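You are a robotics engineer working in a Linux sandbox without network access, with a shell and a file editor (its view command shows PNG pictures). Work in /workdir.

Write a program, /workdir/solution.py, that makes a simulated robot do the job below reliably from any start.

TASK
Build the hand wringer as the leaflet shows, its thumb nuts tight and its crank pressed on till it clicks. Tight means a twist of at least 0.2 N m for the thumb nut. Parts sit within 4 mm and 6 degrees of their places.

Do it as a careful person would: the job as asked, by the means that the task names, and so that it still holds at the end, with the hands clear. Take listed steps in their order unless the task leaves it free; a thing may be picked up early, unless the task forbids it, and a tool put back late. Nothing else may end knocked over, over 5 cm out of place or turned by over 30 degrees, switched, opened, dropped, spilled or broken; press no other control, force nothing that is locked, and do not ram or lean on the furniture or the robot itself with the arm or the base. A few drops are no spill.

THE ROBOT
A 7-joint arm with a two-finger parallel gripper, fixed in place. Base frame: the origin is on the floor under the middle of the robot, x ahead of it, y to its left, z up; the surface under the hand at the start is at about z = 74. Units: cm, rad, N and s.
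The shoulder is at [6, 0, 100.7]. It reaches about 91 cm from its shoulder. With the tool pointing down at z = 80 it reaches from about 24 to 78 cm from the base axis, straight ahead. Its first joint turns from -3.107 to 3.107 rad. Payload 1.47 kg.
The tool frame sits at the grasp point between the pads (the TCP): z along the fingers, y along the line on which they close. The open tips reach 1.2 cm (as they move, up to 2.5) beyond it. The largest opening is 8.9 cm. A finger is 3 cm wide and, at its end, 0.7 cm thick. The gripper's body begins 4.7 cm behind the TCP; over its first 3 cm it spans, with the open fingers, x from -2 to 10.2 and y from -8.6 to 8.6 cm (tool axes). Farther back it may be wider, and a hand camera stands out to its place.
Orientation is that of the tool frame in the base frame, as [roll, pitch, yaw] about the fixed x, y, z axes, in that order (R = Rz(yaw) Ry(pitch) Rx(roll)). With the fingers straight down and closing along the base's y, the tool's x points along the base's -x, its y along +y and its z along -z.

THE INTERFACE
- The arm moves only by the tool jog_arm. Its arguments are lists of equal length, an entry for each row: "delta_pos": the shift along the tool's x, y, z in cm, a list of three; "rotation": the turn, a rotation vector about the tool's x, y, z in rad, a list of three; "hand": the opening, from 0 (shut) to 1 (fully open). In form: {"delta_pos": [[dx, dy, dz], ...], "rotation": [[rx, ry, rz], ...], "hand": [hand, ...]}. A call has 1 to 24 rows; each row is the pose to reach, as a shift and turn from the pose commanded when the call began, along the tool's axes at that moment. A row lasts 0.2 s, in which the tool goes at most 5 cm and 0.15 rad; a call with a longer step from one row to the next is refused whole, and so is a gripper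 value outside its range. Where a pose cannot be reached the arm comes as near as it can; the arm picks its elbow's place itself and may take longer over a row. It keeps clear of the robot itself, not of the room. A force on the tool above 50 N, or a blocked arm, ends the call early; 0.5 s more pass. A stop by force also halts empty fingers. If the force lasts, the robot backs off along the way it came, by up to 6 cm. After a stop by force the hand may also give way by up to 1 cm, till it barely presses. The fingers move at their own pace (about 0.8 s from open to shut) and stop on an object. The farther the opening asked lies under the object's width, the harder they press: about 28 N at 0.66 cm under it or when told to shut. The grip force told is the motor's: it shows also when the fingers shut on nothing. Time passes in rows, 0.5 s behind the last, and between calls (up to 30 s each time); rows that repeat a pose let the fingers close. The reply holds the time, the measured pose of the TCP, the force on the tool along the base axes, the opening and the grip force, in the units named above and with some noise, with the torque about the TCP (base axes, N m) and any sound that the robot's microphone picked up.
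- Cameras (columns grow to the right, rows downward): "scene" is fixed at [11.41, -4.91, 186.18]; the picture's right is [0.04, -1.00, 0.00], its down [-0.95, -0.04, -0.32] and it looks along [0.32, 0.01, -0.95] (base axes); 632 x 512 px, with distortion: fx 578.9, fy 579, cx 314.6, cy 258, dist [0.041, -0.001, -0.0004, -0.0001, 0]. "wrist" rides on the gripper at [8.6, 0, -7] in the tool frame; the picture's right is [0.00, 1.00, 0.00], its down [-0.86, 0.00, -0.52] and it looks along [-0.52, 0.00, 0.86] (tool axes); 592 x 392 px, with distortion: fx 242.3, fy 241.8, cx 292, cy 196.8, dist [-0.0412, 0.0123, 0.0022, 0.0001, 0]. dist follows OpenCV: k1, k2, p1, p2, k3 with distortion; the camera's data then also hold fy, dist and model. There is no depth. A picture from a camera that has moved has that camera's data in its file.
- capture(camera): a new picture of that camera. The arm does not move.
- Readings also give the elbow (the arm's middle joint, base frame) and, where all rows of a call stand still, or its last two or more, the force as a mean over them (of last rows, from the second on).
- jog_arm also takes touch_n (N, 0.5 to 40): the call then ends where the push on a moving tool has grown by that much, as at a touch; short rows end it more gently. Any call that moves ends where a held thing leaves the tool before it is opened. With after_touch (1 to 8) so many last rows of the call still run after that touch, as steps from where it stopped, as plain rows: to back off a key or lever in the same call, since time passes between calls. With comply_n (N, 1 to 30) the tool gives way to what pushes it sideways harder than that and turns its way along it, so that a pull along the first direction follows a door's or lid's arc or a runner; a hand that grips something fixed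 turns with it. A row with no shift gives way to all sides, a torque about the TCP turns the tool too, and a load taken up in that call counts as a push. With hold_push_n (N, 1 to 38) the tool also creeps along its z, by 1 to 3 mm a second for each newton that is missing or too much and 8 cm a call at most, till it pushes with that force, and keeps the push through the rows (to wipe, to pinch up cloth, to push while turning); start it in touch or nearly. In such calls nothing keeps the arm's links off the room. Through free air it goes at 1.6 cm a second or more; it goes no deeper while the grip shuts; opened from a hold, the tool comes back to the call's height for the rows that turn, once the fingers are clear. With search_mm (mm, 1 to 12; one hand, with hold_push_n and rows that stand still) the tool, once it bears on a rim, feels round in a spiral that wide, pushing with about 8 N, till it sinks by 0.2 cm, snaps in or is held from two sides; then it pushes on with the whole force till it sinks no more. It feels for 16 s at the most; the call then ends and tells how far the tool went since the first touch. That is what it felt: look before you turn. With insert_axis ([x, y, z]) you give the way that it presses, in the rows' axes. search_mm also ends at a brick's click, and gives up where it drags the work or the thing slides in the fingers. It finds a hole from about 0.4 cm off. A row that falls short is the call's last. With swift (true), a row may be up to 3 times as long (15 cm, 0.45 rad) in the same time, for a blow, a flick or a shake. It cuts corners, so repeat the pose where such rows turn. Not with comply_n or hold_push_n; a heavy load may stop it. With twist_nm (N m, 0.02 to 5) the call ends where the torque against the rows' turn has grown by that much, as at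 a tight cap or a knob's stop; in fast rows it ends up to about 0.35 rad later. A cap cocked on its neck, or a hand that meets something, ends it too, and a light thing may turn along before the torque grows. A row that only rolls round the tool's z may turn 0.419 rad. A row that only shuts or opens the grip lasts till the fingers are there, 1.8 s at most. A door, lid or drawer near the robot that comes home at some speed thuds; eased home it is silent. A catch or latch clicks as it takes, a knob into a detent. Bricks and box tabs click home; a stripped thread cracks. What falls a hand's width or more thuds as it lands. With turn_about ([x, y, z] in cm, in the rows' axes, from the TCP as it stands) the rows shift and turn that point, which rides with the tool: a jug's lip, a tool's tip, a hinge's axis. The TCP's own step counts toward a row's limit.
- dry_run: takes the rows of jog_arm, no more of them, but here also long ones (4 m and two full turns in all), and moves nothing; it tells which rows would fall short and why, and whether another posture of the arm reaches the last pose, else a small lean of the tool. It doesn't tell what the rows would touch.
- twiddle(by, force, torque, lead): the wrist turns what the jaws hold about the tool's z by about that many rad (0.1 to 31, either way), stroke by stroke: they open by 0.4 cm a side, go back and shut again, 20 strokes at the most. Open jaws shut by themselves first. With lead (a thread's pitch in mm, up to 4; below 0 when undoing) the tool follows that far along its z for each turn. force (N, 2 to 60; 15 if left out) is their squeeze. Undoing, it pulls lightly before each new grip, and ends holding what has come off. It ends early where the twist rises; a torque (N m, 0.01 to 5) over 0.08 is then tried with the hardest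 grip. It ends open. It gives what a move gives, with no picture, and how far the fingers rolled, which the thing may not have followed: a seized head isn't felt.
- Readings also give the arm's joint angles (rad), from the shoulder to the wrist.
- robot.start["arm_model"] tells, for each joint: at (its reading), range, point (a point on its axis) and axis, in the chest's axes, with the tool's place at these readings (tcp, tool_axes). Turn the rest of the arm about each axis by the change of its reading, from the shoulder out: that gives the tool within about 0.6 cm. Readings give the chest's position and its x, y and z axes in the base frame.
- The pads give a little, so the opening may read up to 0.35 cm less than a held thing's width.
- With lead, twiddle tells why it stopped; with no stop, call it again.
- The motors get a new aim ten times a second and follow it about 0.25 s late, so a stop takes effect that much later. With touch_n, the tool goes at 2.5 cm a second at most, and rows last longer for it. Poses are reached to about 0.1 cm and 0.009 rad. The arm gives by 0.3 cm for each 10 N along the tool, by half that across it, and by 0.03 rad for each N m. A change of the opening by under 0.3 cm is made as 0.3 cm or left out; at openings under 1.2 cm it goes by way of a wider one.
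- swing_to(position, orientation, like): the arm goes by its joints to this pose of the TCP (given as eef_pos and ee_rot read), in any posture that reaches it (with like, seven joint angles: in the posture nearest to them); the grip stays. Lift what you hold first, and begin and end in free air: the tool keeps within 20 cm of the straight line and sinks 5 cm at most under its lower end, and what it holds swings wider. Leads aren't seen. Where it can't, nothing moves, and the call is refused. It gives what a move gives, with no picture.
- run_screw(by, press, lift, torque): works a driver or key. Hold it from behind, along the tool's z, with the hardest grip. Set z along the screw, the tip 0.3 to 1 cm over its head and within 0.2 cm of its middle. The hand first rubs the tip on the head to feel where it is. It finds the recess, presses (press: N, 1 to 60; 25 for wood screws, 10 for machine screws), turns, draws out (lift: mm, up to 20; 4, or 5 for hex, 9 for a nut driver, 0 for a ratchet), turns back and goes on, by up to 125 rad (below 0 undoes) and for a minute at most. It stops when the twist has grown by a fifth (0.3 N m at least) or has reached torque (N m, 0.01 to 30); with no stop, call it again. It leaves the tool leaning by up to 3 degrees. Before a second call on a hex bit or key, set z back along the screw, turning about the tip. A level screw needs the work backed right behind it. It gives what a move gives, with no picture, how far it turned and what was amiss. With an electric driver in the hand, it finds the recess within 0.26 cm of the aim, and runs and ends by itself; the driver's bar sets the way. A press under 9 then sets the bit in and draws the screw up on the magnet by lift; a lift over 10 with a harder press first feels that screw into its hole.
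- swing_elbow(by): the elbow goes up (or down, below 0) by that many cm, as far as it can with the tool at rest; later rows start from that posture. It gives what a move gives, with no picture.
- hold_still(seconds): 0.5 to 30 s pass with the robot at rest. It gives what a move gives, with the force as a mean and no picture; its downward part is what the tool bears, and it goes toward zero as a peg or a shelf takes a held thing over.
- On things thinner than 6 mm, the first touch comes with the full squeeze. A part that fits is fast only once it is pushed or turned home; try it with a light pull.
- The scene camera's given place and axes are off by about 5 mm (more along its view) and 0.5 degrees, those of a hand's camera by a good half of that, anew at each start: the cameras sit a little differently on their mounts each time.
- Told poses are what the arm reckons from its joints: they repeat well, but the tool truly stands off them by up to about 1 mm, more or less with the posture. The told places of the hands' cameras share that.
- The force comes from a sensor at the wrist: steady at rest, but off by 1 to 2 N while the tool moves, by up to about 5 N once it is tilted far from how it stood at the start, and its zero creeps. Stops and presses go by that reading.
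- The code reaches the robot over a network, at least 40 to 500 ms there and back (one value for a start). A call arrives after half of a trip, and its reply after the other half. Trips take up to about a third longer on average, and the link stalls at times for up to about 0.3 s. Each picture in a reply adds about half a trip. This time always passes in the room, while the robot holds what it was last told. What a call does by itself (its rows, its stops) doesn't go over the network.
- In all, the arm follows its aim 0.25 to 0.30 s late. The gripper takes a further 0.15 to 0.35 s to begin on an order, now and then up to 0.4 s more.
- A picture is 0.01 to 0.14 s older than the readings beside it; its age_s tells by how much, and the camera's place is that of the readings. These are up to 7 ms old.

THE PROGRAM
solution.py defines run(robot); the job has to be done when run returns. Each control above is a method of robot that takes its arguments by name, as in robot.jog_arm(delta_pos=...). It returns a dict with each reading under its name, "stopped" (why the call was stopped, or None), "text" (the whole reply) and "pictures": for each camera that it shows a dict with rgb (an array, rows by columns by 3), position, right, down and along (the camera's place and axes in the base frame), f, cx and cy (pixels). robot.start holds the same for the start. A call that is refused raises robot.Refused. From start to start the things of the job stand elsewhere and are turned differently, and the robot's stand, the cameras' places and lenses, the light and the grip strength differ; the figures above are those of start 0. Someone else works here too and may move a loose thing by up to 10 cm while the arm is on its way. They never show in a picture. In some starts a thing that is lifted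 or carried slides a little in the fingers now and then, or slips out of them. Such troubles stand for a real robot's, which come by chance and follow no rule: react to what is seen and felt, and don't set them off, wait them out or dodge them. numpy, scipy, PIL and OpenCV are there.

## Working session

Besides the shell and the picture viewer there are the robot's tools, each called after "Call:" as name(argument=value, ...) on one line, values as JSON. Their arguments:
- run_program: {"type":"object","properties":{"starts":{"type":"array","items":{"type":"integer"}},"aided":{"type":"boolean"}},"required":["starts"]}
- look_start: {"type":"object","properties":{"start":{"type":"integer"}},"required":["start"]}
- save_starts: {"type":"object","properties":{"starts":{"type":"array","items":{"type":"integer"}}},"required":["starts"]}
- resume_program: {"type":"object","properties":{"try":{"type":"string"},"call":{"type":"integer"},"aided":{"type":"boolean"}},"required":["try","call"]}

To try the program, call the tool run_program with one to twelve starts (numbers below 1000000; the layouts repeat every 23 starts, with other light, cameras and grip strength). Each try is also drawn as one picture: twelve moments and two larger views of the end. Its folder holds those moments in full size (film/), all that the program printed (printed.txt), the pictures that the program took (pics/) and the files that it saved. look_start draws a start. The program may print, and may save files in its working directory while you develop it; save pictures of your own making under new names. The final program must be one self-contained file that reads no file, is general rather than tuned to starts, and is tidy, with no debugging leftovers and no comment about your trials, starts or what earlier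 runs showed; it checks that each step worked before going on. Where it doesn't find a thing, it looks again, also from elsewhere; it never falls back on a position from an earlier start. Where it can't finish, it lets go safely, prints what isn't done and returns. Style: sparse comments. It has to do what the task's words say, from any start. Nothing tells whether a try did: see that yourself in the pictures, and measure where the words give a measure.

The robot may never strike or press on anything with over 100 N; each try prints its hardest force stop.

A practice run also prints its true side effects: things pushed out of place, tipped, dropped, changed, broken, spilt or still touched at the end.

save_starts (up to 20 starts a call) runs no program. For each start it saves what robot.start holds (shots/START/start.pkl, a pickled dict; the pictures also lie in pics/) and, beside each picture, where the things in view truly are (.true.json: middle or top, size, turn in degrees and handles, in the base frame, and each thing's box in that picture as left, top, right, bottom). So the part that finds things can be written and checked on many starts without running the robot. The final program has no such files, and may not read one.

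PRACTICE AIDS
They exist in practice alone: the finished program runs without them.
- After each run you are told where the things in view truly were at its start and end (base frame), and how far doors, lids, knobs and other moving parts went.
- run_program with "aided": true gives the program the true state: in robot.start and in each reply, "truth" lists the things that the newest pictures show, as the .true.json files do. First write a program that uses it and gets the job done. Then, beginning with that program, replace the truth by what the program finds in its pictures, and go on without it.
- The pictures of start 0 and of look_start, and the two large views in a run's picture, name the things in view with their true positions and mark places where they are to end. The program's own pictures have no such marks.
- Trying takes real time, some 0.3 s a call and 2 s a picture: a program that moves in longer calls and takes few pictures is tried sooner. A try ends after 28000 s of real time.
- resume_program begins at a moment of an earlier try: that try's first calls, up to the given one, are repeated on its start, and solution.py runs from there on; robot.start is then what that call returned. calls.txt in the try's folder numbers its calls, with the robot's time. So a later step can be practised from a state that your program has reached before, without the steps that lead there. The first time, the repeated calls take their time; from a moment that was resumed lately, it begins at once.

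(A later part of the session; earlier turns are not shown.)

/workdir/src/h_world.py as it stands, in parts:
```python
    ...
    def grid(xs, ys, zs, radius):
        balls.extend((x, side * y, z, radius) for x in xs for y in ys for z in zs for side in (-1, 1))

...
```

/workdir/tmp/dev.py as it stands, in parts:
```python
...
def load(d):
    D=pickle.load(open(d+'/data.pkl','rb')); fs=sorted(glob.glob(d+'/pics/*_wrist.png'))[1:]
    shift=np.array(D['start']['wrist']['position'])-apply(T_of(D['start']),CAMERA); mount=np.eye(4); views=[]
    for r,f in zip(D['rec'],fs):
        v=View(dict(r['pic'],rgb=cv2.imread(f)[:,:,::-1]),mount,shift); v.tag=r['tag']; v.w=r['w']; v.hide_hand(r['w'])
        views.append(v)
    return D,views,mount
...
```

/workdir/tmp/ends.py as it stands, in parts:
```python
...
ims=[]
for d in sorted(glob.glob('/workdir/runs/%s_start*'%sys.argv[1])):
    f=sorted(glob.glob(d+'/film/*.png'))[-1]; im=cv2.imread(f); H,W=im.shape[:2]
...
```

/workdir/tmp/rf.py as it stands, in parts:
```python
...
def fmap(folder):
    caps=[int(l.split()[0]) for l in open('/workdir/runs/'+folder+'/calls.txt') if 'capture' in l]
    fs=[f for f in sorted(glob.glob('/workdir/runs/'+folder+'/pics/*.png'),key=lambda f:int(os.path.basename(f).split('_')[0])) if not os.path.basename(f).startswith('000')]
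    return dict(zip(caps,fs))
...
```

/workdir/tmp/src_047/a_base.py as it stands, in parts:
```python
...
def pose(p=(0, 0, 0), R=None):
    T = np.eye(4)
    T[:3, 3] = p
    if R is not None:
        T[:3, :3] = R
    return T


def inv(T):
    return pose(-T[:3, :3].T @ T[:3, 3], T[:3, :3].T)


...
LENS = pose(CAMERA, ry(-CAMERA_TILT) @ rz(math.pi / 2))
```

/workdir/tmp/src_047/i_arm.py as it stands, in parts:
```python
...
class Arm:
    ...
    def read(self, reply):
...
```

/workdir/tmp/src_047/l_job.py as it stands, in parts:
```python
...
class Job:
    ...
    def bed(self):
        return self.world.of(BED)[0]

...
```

View /workdir/tmp/o.png

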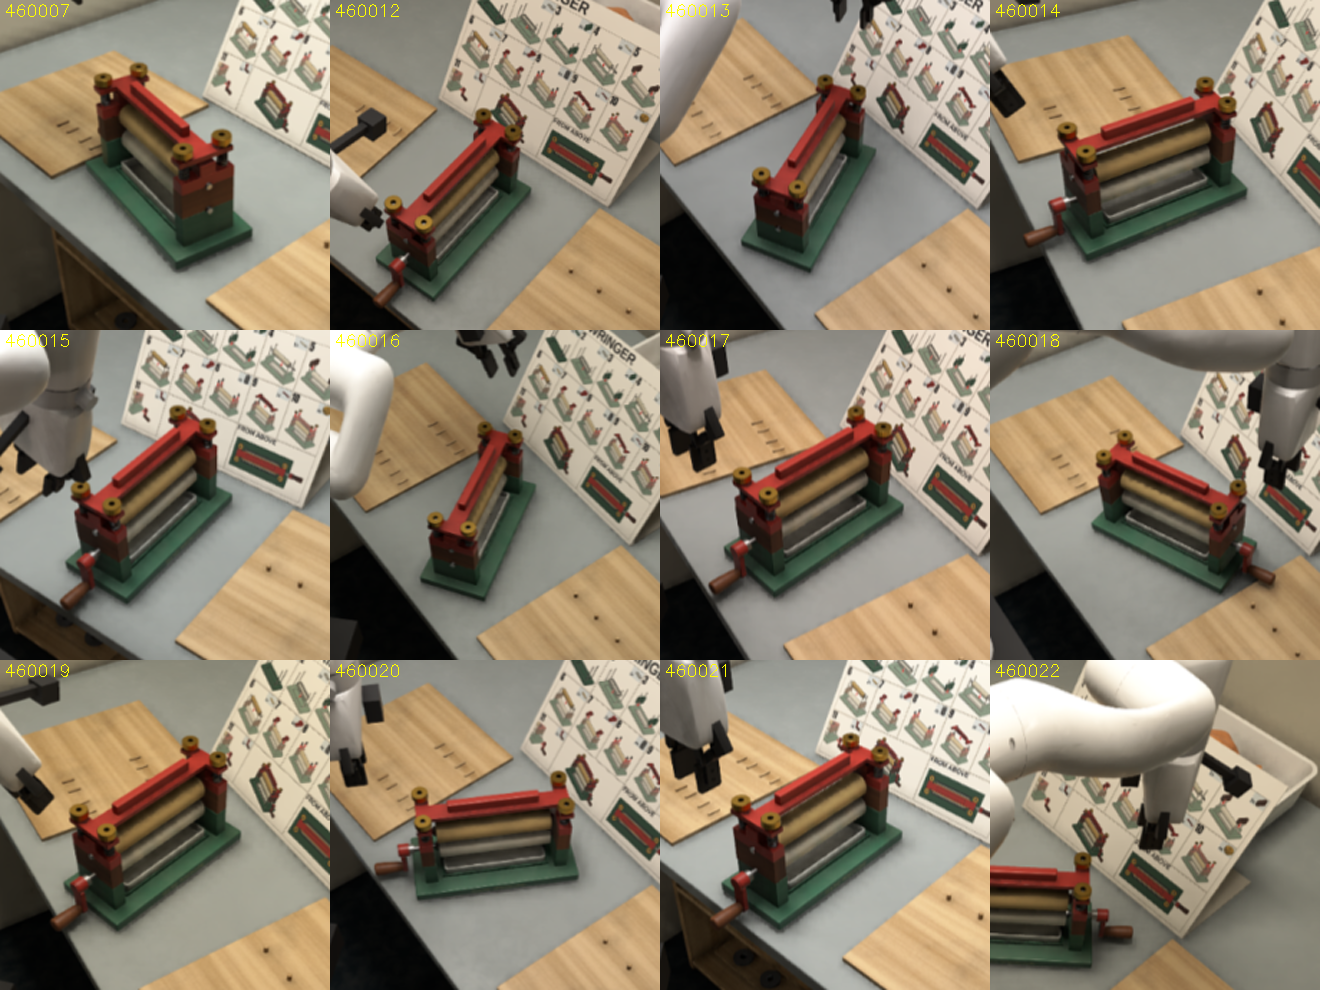

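```bash
cd /workdir && python3 - <<'E'
import cv2,numpy as np
rows=[]
for n in (460007,460013,460016,460022):
    im=cv2.imread('runs/048_start%d/film.png'%n); print(im.shape)
    H,W=im.shape[:2]; p=im[int(H*0.56):]
    p=cv2.resize(p,(1200,int(p.shape[0]*1200/W)),interpolation=cv2.INTER_AREA); cv2.putText(p,str(n),(4,40),0,.7,(0,255,255),2); rows.append(p)
cv2.imwrite('tmp/o.png',np.vstack(rows))
E
```

```text
(1000, 1280, 3)
(1000, 1280, 3)
(1000, 1280, 3)
(1000, 1280, 3)
```

View /workdir/tmp/o.png

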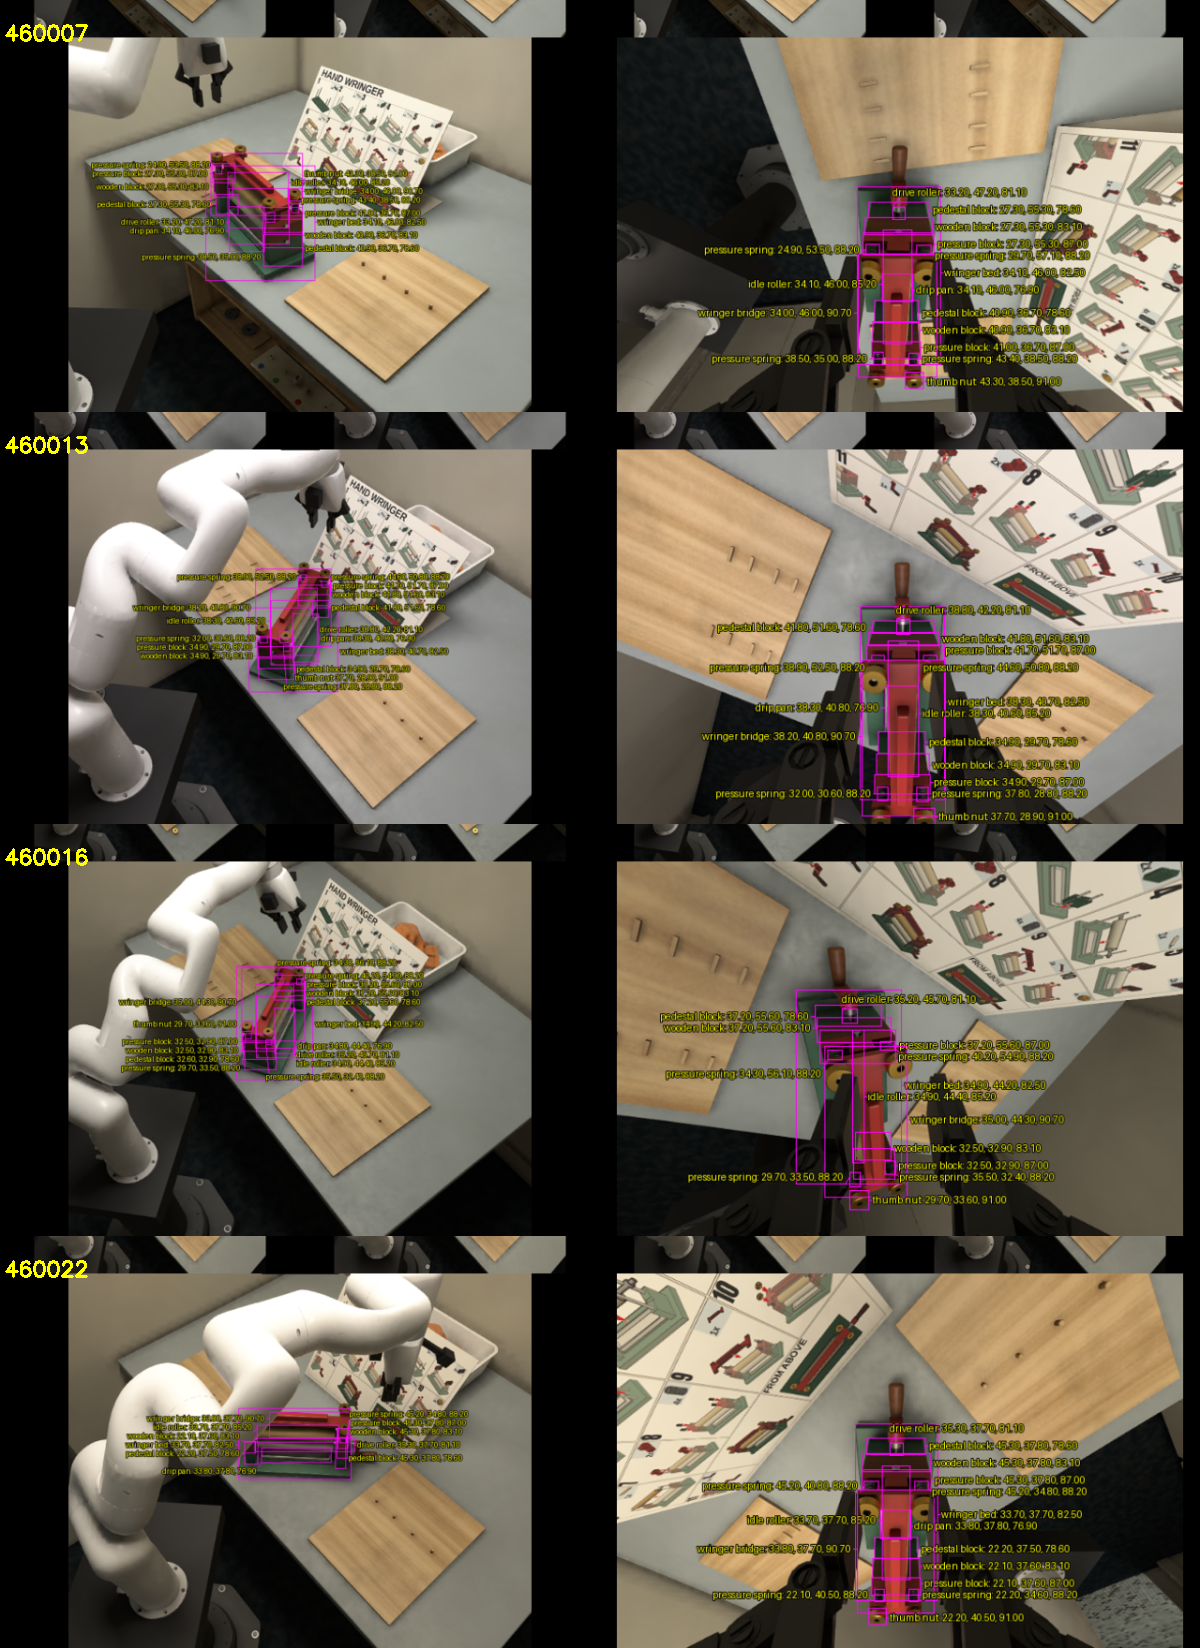

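```bash
cd /workdir && export OMP_NUM_THREADS=1 OPENBLAS_NUM_THREADS=1 && cat tmp/rf.py; ls runs/048_start460012/pics | head -4; cat runs/048_start460012/pics/$(ls runs/048_start460012/pics | grep json | sed -n 30p); echo; for d in runs/048_*; do echo "$d pics $(ls $d/pics/*.png | wc -l) twiddles $(grep -c twiddle $d/calls.txt)"; done
```

```text
exec(open('/workdir/tmp/rp.py').read())
def fmap(folder):
    caps=[int(l.split()[0]) for l in open('/workdir/runs/'+folder+'/calls.txt') if 'capture' in l]
    fs=[f for f in sorted(glob.glob('/workdir/runs/'+folder+'/pics/*.png'),key=lambda f:int(os.path.basename(f).split('_')[0])) if not os.path.basename(f).startswith('000')]
    return dict(zip(caps,fs))
def fview(folder,call,n,width):
    e=data(n)['end']; d=fmap(folder)[call][:-4]
    v=View(dict(json.load(open(d+'.json')),rgb=cv2.imread(d+'.png')[:,:,::-1]),e['mount'].copy(),e['shift'])
    v.hide_hand(width); v.colours=colour_maps(v.rgb,e['tone']); return v
def fshow(folder,lo,hi,cols=3,sc=0.8):
    ims=[]
    for c,f in fmap(folder).items():
        if lo<=c<=hi:
            im=cv2.resize(cv2.imread(f),None,fx=sc,fy=sc,interpolation=cv2.INTER_AREA); cv2.putText(im,str(c),(4,14),0,.5,(0,255,255),1); ims.append(im)
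    grid(ims,cols=cols)
000_scene.json
000_scene.png
000_wrist.json
000_wrist.png
{"position": [63.67, 7.39, 88.05], "right": [-0.6804, -0.7328, -0.0007], "down": [-0.6285, 0.5831, 0.5147], "along": [-0.3769, 0.3507, -0.8573], "f": 242.3, "cx": 292.0, "cy": 196.8, "fy": 241.8, "dist": [-0.0412, 0.0123, 0.0022, 0.0001, 0], "model": "radial", "age_s": 0.026}
runs/048_start460007 pics 156 twiddles 16
runs/048_start460012 pics 214 twiddles 16
runs/048_start460013 pics 154 twiddles 17
runs/048_start460014 pics 168 twiddles 16
runs/048_start460015 pics 151 twiddles 16
runs/048_start460016 pics 167 twiddles 16
runs/048_start460017 pics 155 twiddles 16
runs/048_start460018 pics 145 twiddles 16
runs/048_start460019 pics 163 twiddles 16
runs/048_start460020 pics 167 twiddles 16
runs/048_start460021 pics 152 twiddles 16
runs/048_start460022 pics 149 twiddles 16
```

```bash
cd /workdir && cat > tmp/meas.py <<'E'
import numpy as np,sys
# per start: bed x y yaw | pan | pedestals, wood, pressure (x y yaw) | drive | idle | bridge | springs, nuts (x y)
def check(name,bed,oriented,drive,rods):
    a=np.radians(bed[2]); R=np.array([[np.cos(a),np.sin(a)],[-np.sin(a),np.cos(a)]])
    loc=lambda p:R@(np.array(p[:2])-bed[:2]); far=ang=0
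    for p in oriented:
        q=loc(p); far=max(far,min(np.hypot(abs(q[0])-x,q[1]) for x in (0,11.5))); ang=max(ang,abs((p[2]-bed[2]+45)%90-45))
    q=loc(drive); far=max(far,np.hypot(abs(q[0])-1.53,q[1]))
    for p in rods: q=np.abs(loc(p)); far=max(far,np.hypot(q[0]-11.5,q[1]-3))
    print(name,'worst offset %.1f mm, worst turn %.0f deg'%(10*far,ang))
E
cat > tmp/m048.py <<'E'
exec(open('/workdir/tmp/meas.py').read())
check(460007,(34.1,46,126),[(34.1,46,126),(40.9,36.7,-54),(27.3,55.3,-54),(41,36.7,126),(27.3,55.3,127),(40.9,36.7,126),(34.1,46,36),(34,46,-54)],(33.2,47.2),[(29.7,57.1),(24.9,53.5),(38.5,35),(43.4,38.5),(43.3,38.5)])
check(460012,(39.4,46.8,-132),[(39.4,46.8,48),(47,55.5,49),(47,55.5,-132),(31.8,38.2,-131),(31.7,38.2,-131),(39.4,47,-41),(39.4,46.8,49)],(38.4,45.7),[(29.5,40.2),(49.2,53.5),(34.1,36.2),(44.7,57.4),(44.8,57.4)])
check(460013,(38.3,40.7,-107),[(38.3,40.8,73),(34.9,29.7,73),(41.8,51.6,73),(41.7,51.7,72),(38.3,40.6,-17),(38.2,40.8,73)],(38.8,42.2),[(44.6,50.8),(32,30.6),(38.9,52.5),(37.8,28.8),(37.7,28.9)])
check(460014,(40.7,45.1,-130),[(40.8,45.2,50),(33.3,36.3,-129),(48.2,53.9,-131),(33.2,36.3,-130),(40.7,45.2,-40),(40.7,45.2,50)],(39.8,43.9),[(35.6,34.5),(50.4,52),(35.6,34.4),(45.9,55.8),(31,38.3)])
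check(460015,(47.5,-.4,0),[(47.5,-.4,0),(59,-.5,0),(35.9,-.5,180),(59.1,-.5,180),(36,-.5,0),(47.5,-.5,-90),(47.5,-.5,0)],(46,-.5),[(36,2.5),(36,-3.5),(59,2.5),(59,-3.5),(59,-3.4)])
check(460016,(34.9,44.2,79),[(34.8,44.4,79),(32.6,32.9,-101),(37.2,55.6,78),(32.5,32.9,79),(34.9,44.4,-12),(35,44.3,78)],(35.2,45.7),[(35.5,32.4),(29.7,33.5),(40.2,54.9),(34.3,56.1),(29.7,33.6)])
check(460017,(37.2,37.9,56),[(37.2,37.9,56),(43.6,47.4,-124),(30.8,28.2,56),(30.8,28.3,-124),(43.6,47.5,-124),(37.2,37.9,-34)],(36.4,36.5),[(41.1,49.1),(46.1,45.8),(28.3,30),(33.3,26.7)])
check(460018,(49.5,.4,112),[(49.5,.3,-69),(45.2,11.1,111),(45.2,11.2,-69),(53.7,-10.3,111),(53.7,-10.4,112),(49.5,.2,-158),(49.5,.4,-69)],(50,-1.1),[(42.5,10.1),(50.9,-11.4),(48,12.2),(56.5,-9.2),(42.5,10)])
check(460019,(29.1,49.9,-119),[(29.1,50.1,61),(34.7,59.9,-120),(23.5,39.8,-119),(34.7,60,61),(23.4,39.8,-119),(29.2,50,-29),(29.1,49.9,61)],(28.4,48.5),[(26.1,38.4),(37.3,58.5),(20.8,41.4),(32,61.4),(20.9,41.3)])
check(460020,(40.5,38.9,18),[(40.6,39,18),(51.5,42.6,18),(29.5,35.3,-162),(29.6,35.3,-162),(29.6,35.2,-162),(40.6,38.9,-72),(40.6,38.9,18)],(39.1,38.5),[(30.6,32.5),(52.4,39.7),(50.5,45.5),(28.7,38.2),(50.5,45.4)])
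check(460021,(38.1,38.1,-134),[(38.2,38.2,46),(46.1,46.4,-134),(30.2,29.8,46),(46.2,46.4,-134),(30.3,29.8,-134),(30.1,29.8,46),(38.2,38.1,-44),(38.1,38.2,46)],(37.1,37),[(32.4,27.8),(48.2,44.4),(28.1,31.9),(43.9,48.6),(32.3,27.7)])
check(460022,(33.7,37.7,-179),[(33.8,37.8,1),(22.2,37.5,-179),(45.3,37.8,-180),(22.1,37.6,-179),(33.7,37.7,-89),(33.8,37.7,1)],(35.3,37.7),[(22.2,34.6),(22.1,40.5),(45.2,40.8),(45.2,34.8)])
E
python3 tmp/m048.py
```

```text
460007 worst offset 1.4 mm, worst turn 1 deg
460012 worst offset 2.0 mm, worst turn 1 deg
460013 worst offset 1.7 mm, worst turn 1 deg
460014 worst offset 1.4 mm, worst turn 1 deg
460015 worst offset 1.4 mm, worst turn 0 deg
460016 worst offset 2.2 mm, worst turn 1 deg
460017 worst offset 1.7 mm, worst turn 0 deg
460018 worst offset 2.0 mm, worst turn 1 deg
460019 worst offset 2.0 mm, worst turn 1 deg
460020 worst offset 1.9 mm, worst turn 0 deg
460021 worst offset 1.9 mm, worst turn 0 deg
460022 worst offset 1.4 mm, worst turn 1 deg
```

```bash
cd /workdir && export OMP_NUM_THREADS=1 OPENBLAS_NUM_THREADS=1 && cat > tmp/around.py <<'E'
exec(open('/workdir/tmp/rf.py').read())
ims=[]
for d in sorted(glob.glob('/workdir/runs/%s_start*'%sys.argv[1])):
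    folder=os.path.basename(d); M=fmap(folder); calls=sorted(M); hit=[]
    for c in calls:
        p=json.load(open(M[c][:-4]+'.json'))
        hit.append(any(abs(p['along'][2]+math.cos(t))<0.004 and abs(p['position'][2]-74-34*math.cos(t-.1))<0.45 for t in (0.3,0.0,-0.35,-0.2)))
    ev=[];i=0
    while i<len(hit):
        if hit[i] and i+1<len(hit) and hit[i+1]: ev.append(i); i+=3
        else: i+=1
    print(folder,len(ev),[(calls[i-1],calls[i]) for i in ev])
    for i in ev:
        for c in calls[i-1:i+1]:
            im=cv2.resize(cv2.imread(M[c]),None,fx=.45,fy=.45,interpolation=cv2.INTER_AREA); cv2.putText(im,'%s c%d'%(folder[9:],c),(4,14),0,.45,(0,255,255),1); ims.append(im)
if ims: grid(ims,cols=6)
E
python3 tmp/around.py 048
```

```text
048_start460007 0 []
048_start460012 0 []
048_start460013 0 []
048_start460014 0 []
048_start460015 0 []
048_start460016 3 [(297, 303), (399, 405), (648, 653)]
048_start460017 0 []
048_start460018 0 []
048_start460019 0 []
048_start460020 1 [(96, 102)]
048_start460021 0 []
048_start460022 1 [(447, 456)]
```

View /workdir/tmp/o.png

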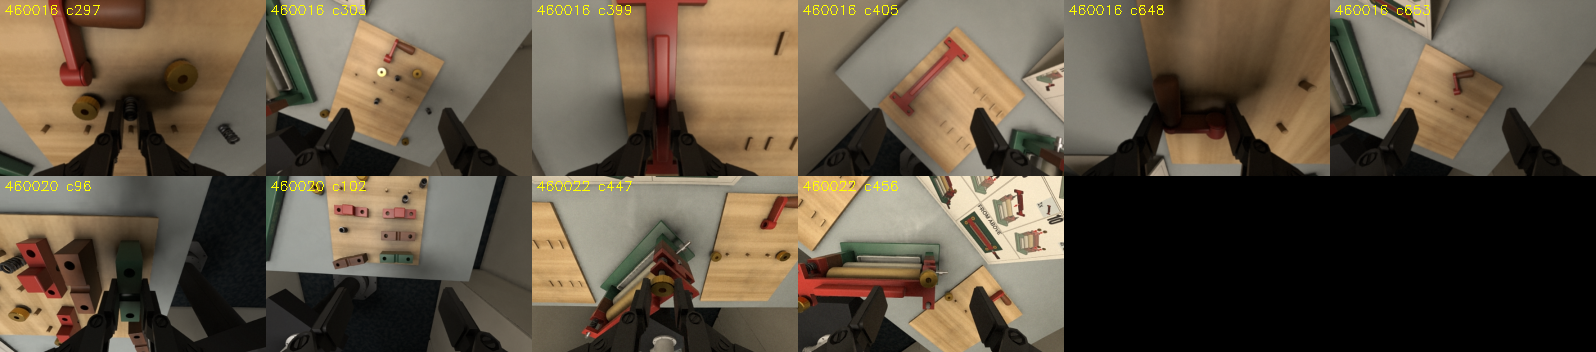

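```bash
cd /workdir && export OMP_NUM_THREADS=1 OPENBLAS_NUM_THREADS=1 && cat > tmp/q1.py <<'E'
exec(open('/workdir/tmp/rf.py').read())
f='048_start460012'; M=fmap(f); out=[]
for c in sorted(M):
    p=json.load(open(M[c][:-4]+'.json')); R=np.array([p['right'],p['down'],p['along']]).T
    T=pose(p['position'],R)@inv(LENS); out.append('%d:%.0f,%.0f,%.0f'%(c,*T[:3,3]))
print(' '.join(out)); print([l.split()[0] for l in open('/workdir/runs/'+f+'/calls.txt') if 'twiddle' in l])
E
python3 tmp/q1.py
```

```text
2:-1,45,103 4:18,44,103 6:34,35,103 8:46,21,103 10:51,2,103 12:47,42,117 14:30,54,117 16:40,46,101 18:40,47,101 20:39,47,101 22:13,73,90 24:13,69,89 34:13,73,90 36:13,69,89 39:13,76,83 43:13,76,78 48:40,47,95 53:40,47,95 57:48,21,89 59:48,22,89 64:51,19,85 68:51,19,80 74:50,53,97 81:50,53,97 84:57,13,89 86:57,14,89 89:57,13,86 93:57,13,81 99:32,38,98 105:32,38,103 108:23,67,94 110:24,66,94 113:21,63,84 117:21,63,79 122:40,48,96 127:40,48,96 130:65,7,88 132:64,8,89 135:65,7,85 139:65,7,80 145:46,56,97 152:46,56,97 156:61,16,89 158:61,18,89 161:61,17,86 165:61,17,81 171:32,38,98 178:32,38,98 181:18,70,93 183:17,64,92 186:19,71,84 190:19,71,79 195:40,48,96 200:40,48,95 204:56,29,89 206:56,30,89 209:56,30,85 213:56,30,80 219:47,55,97 226:47,55,97 230:65,19,89 232:64,19,89 235:65,19,85 238:65,19,89 240:64,20,89 242:59,14,89 244:59,14,89 247:60,14,85 251:59,14,80 257:32,38,97 264:32,38,97 267:76,21,86 269:78,16,85 272:81,23,82 276:81,23,77 282:45,58,96 289:45,58,96 292:66,29,88 294:65,30,88 297:66,30,83 301:66,30,78 307:34,36,95 314:34,36,96 318:58,22,88 320:57,23,88 323:58,22,83 327:58,22,78 333:50,53,95 340:50,53,96 343:51,12,87 345:51,13,87 348:51,12,82 352:51,12,77 359:29,43,94 362:17,39,99 364:37,31,104 366:25,39,104 368:51,36,104 370:25,55,104 374:29,43,94 391:29,43,94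 394:17,39,99 396:37,31,104 398:25,39,104 400:51,36,104 402:25,55,104 406:29,43,94 423:29,43,94 426:17,39,99 428:37,31,104 430:25,39,104 432:51,36,104 434:25,55,104 438:29,43,94 455:29,43,94 459:17,39,99 461:37,31,104 463:25,39,104 465:51,36,104 467:25,55,104 471:29,43,94 488:29,43,94 491:17,39,99 493:37,31,104 495:25,39,104 497:51,36,104 499:25,55,104 503:29,43,94 520:29,43,94 524:17,39,99 526:37,31,104 528:25,39,104 530:51,36,104 532:25,55,104 536:29,43,94 557:52,22,82 565:52,21,87 567:51,22,87 570:51,22,83 574:51,22,78 581:28,42,94 584:18,35,99 586:37,31,104 588:25,39,104 590:51,36,104 592:25,55,104 597:28,42,94 604:28,42,96 610:7,74,92 612:14,75,90 615:7,79,84 619:7,79,79 625:39,46,96 631:38,46,99 635:42,27,87 639:41,28,87 642:42,28,82 646:42,28,77 652:45,57,95 658:45,57,95 673:45,57,97 678:70,30,88 680:70,31,88 683:70,31,83 687:70,31,78 693:34,36,95 708:34,36,99 711:64,34,88 713:64,35,88 716:65,35,83 720:65,35,78 726:49,53,95 730:37,31,104 732:25,39,105 734:51,36,104 736:25,55,105 740:49,53,95 755:49,53,99 759:74,25,87 761:71,23,86 764:77,26,83 768:77,26,78 771:50,24,82 779:50,23,88 781:49,24,88 784:50,24,83 788:50,24,78 794:29,40,95 797:36,30,100 799:23,50,100 802:29,40,95 816:29,40,99 820:49,53,96 829:45,57,96 838:34,36,97 846:29,40,96 854:71,36,88 856:67,34,86 859:74,37,83 863:74,37,78 866:52,24,82 874:50,23,88 876:49,24,88 880:49,25,82 884:49,25,77 890:28,30,81 895:21,37,93 898:37,31,104 900:25,39,104 902:51,36,104 904:25,55,104 908:28,30,81
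['666', '668', '670', '701', '703', '705', '748', '750', '752', '809', '811', '813', '823', '832', '841', '849']
```

```bash
cd /workdir && export OMP_NUM_THREADS=1 OPENBLAS_NUM_THREADS=1 && sed -n 374,392p runs/048_start460012/calls.txt | tr '\n' ';'; cat > tmp/q1.py <<'E'
exec(open('/workdir/tmp/rf.py').read())
f='048_start460012'; M=fmap(f); ims=[]
for c in (343,345,348,352,359,374,391,406,536,565,574,597):
    im=cv2.imread(M[c])[90:330,146:446]; im=cv2.resize(im,None,fx=1.2,fy=1.2,interpolation=cv2.INTER_CUBIC)
    im=(255*(im/255.)**0.7).astype(np.uint8); cv2.putText(im,str(c),(4,14),0,.5,(0,255,255),1); ims.append(im)
grid(ims,cols=4)
E
python3 tmp/q1.py
```

```text
374 727.0 s capture;375 728.5 s jog_arm;376 730.5 s jog_arm;377 735.9 s jog_arm;378 740.9 s jog_arm;379 742.2 s jog_arm;380 747.6 s jog_arm;381 752.6 s jog_arm;382 754.0 s jog_arm;383 759.4 s jog_arm;384 764.4 s jog_arm;385 765.7 s jog_arm;386 771.1 s jog_arm;387 776.0 s jog_arm;388 777.4 s jog_arm;389 778.2 s jog_arm;390 779.0 s jog_arm;391 779.0 s capture;392 781.4 s jog_arm;
```

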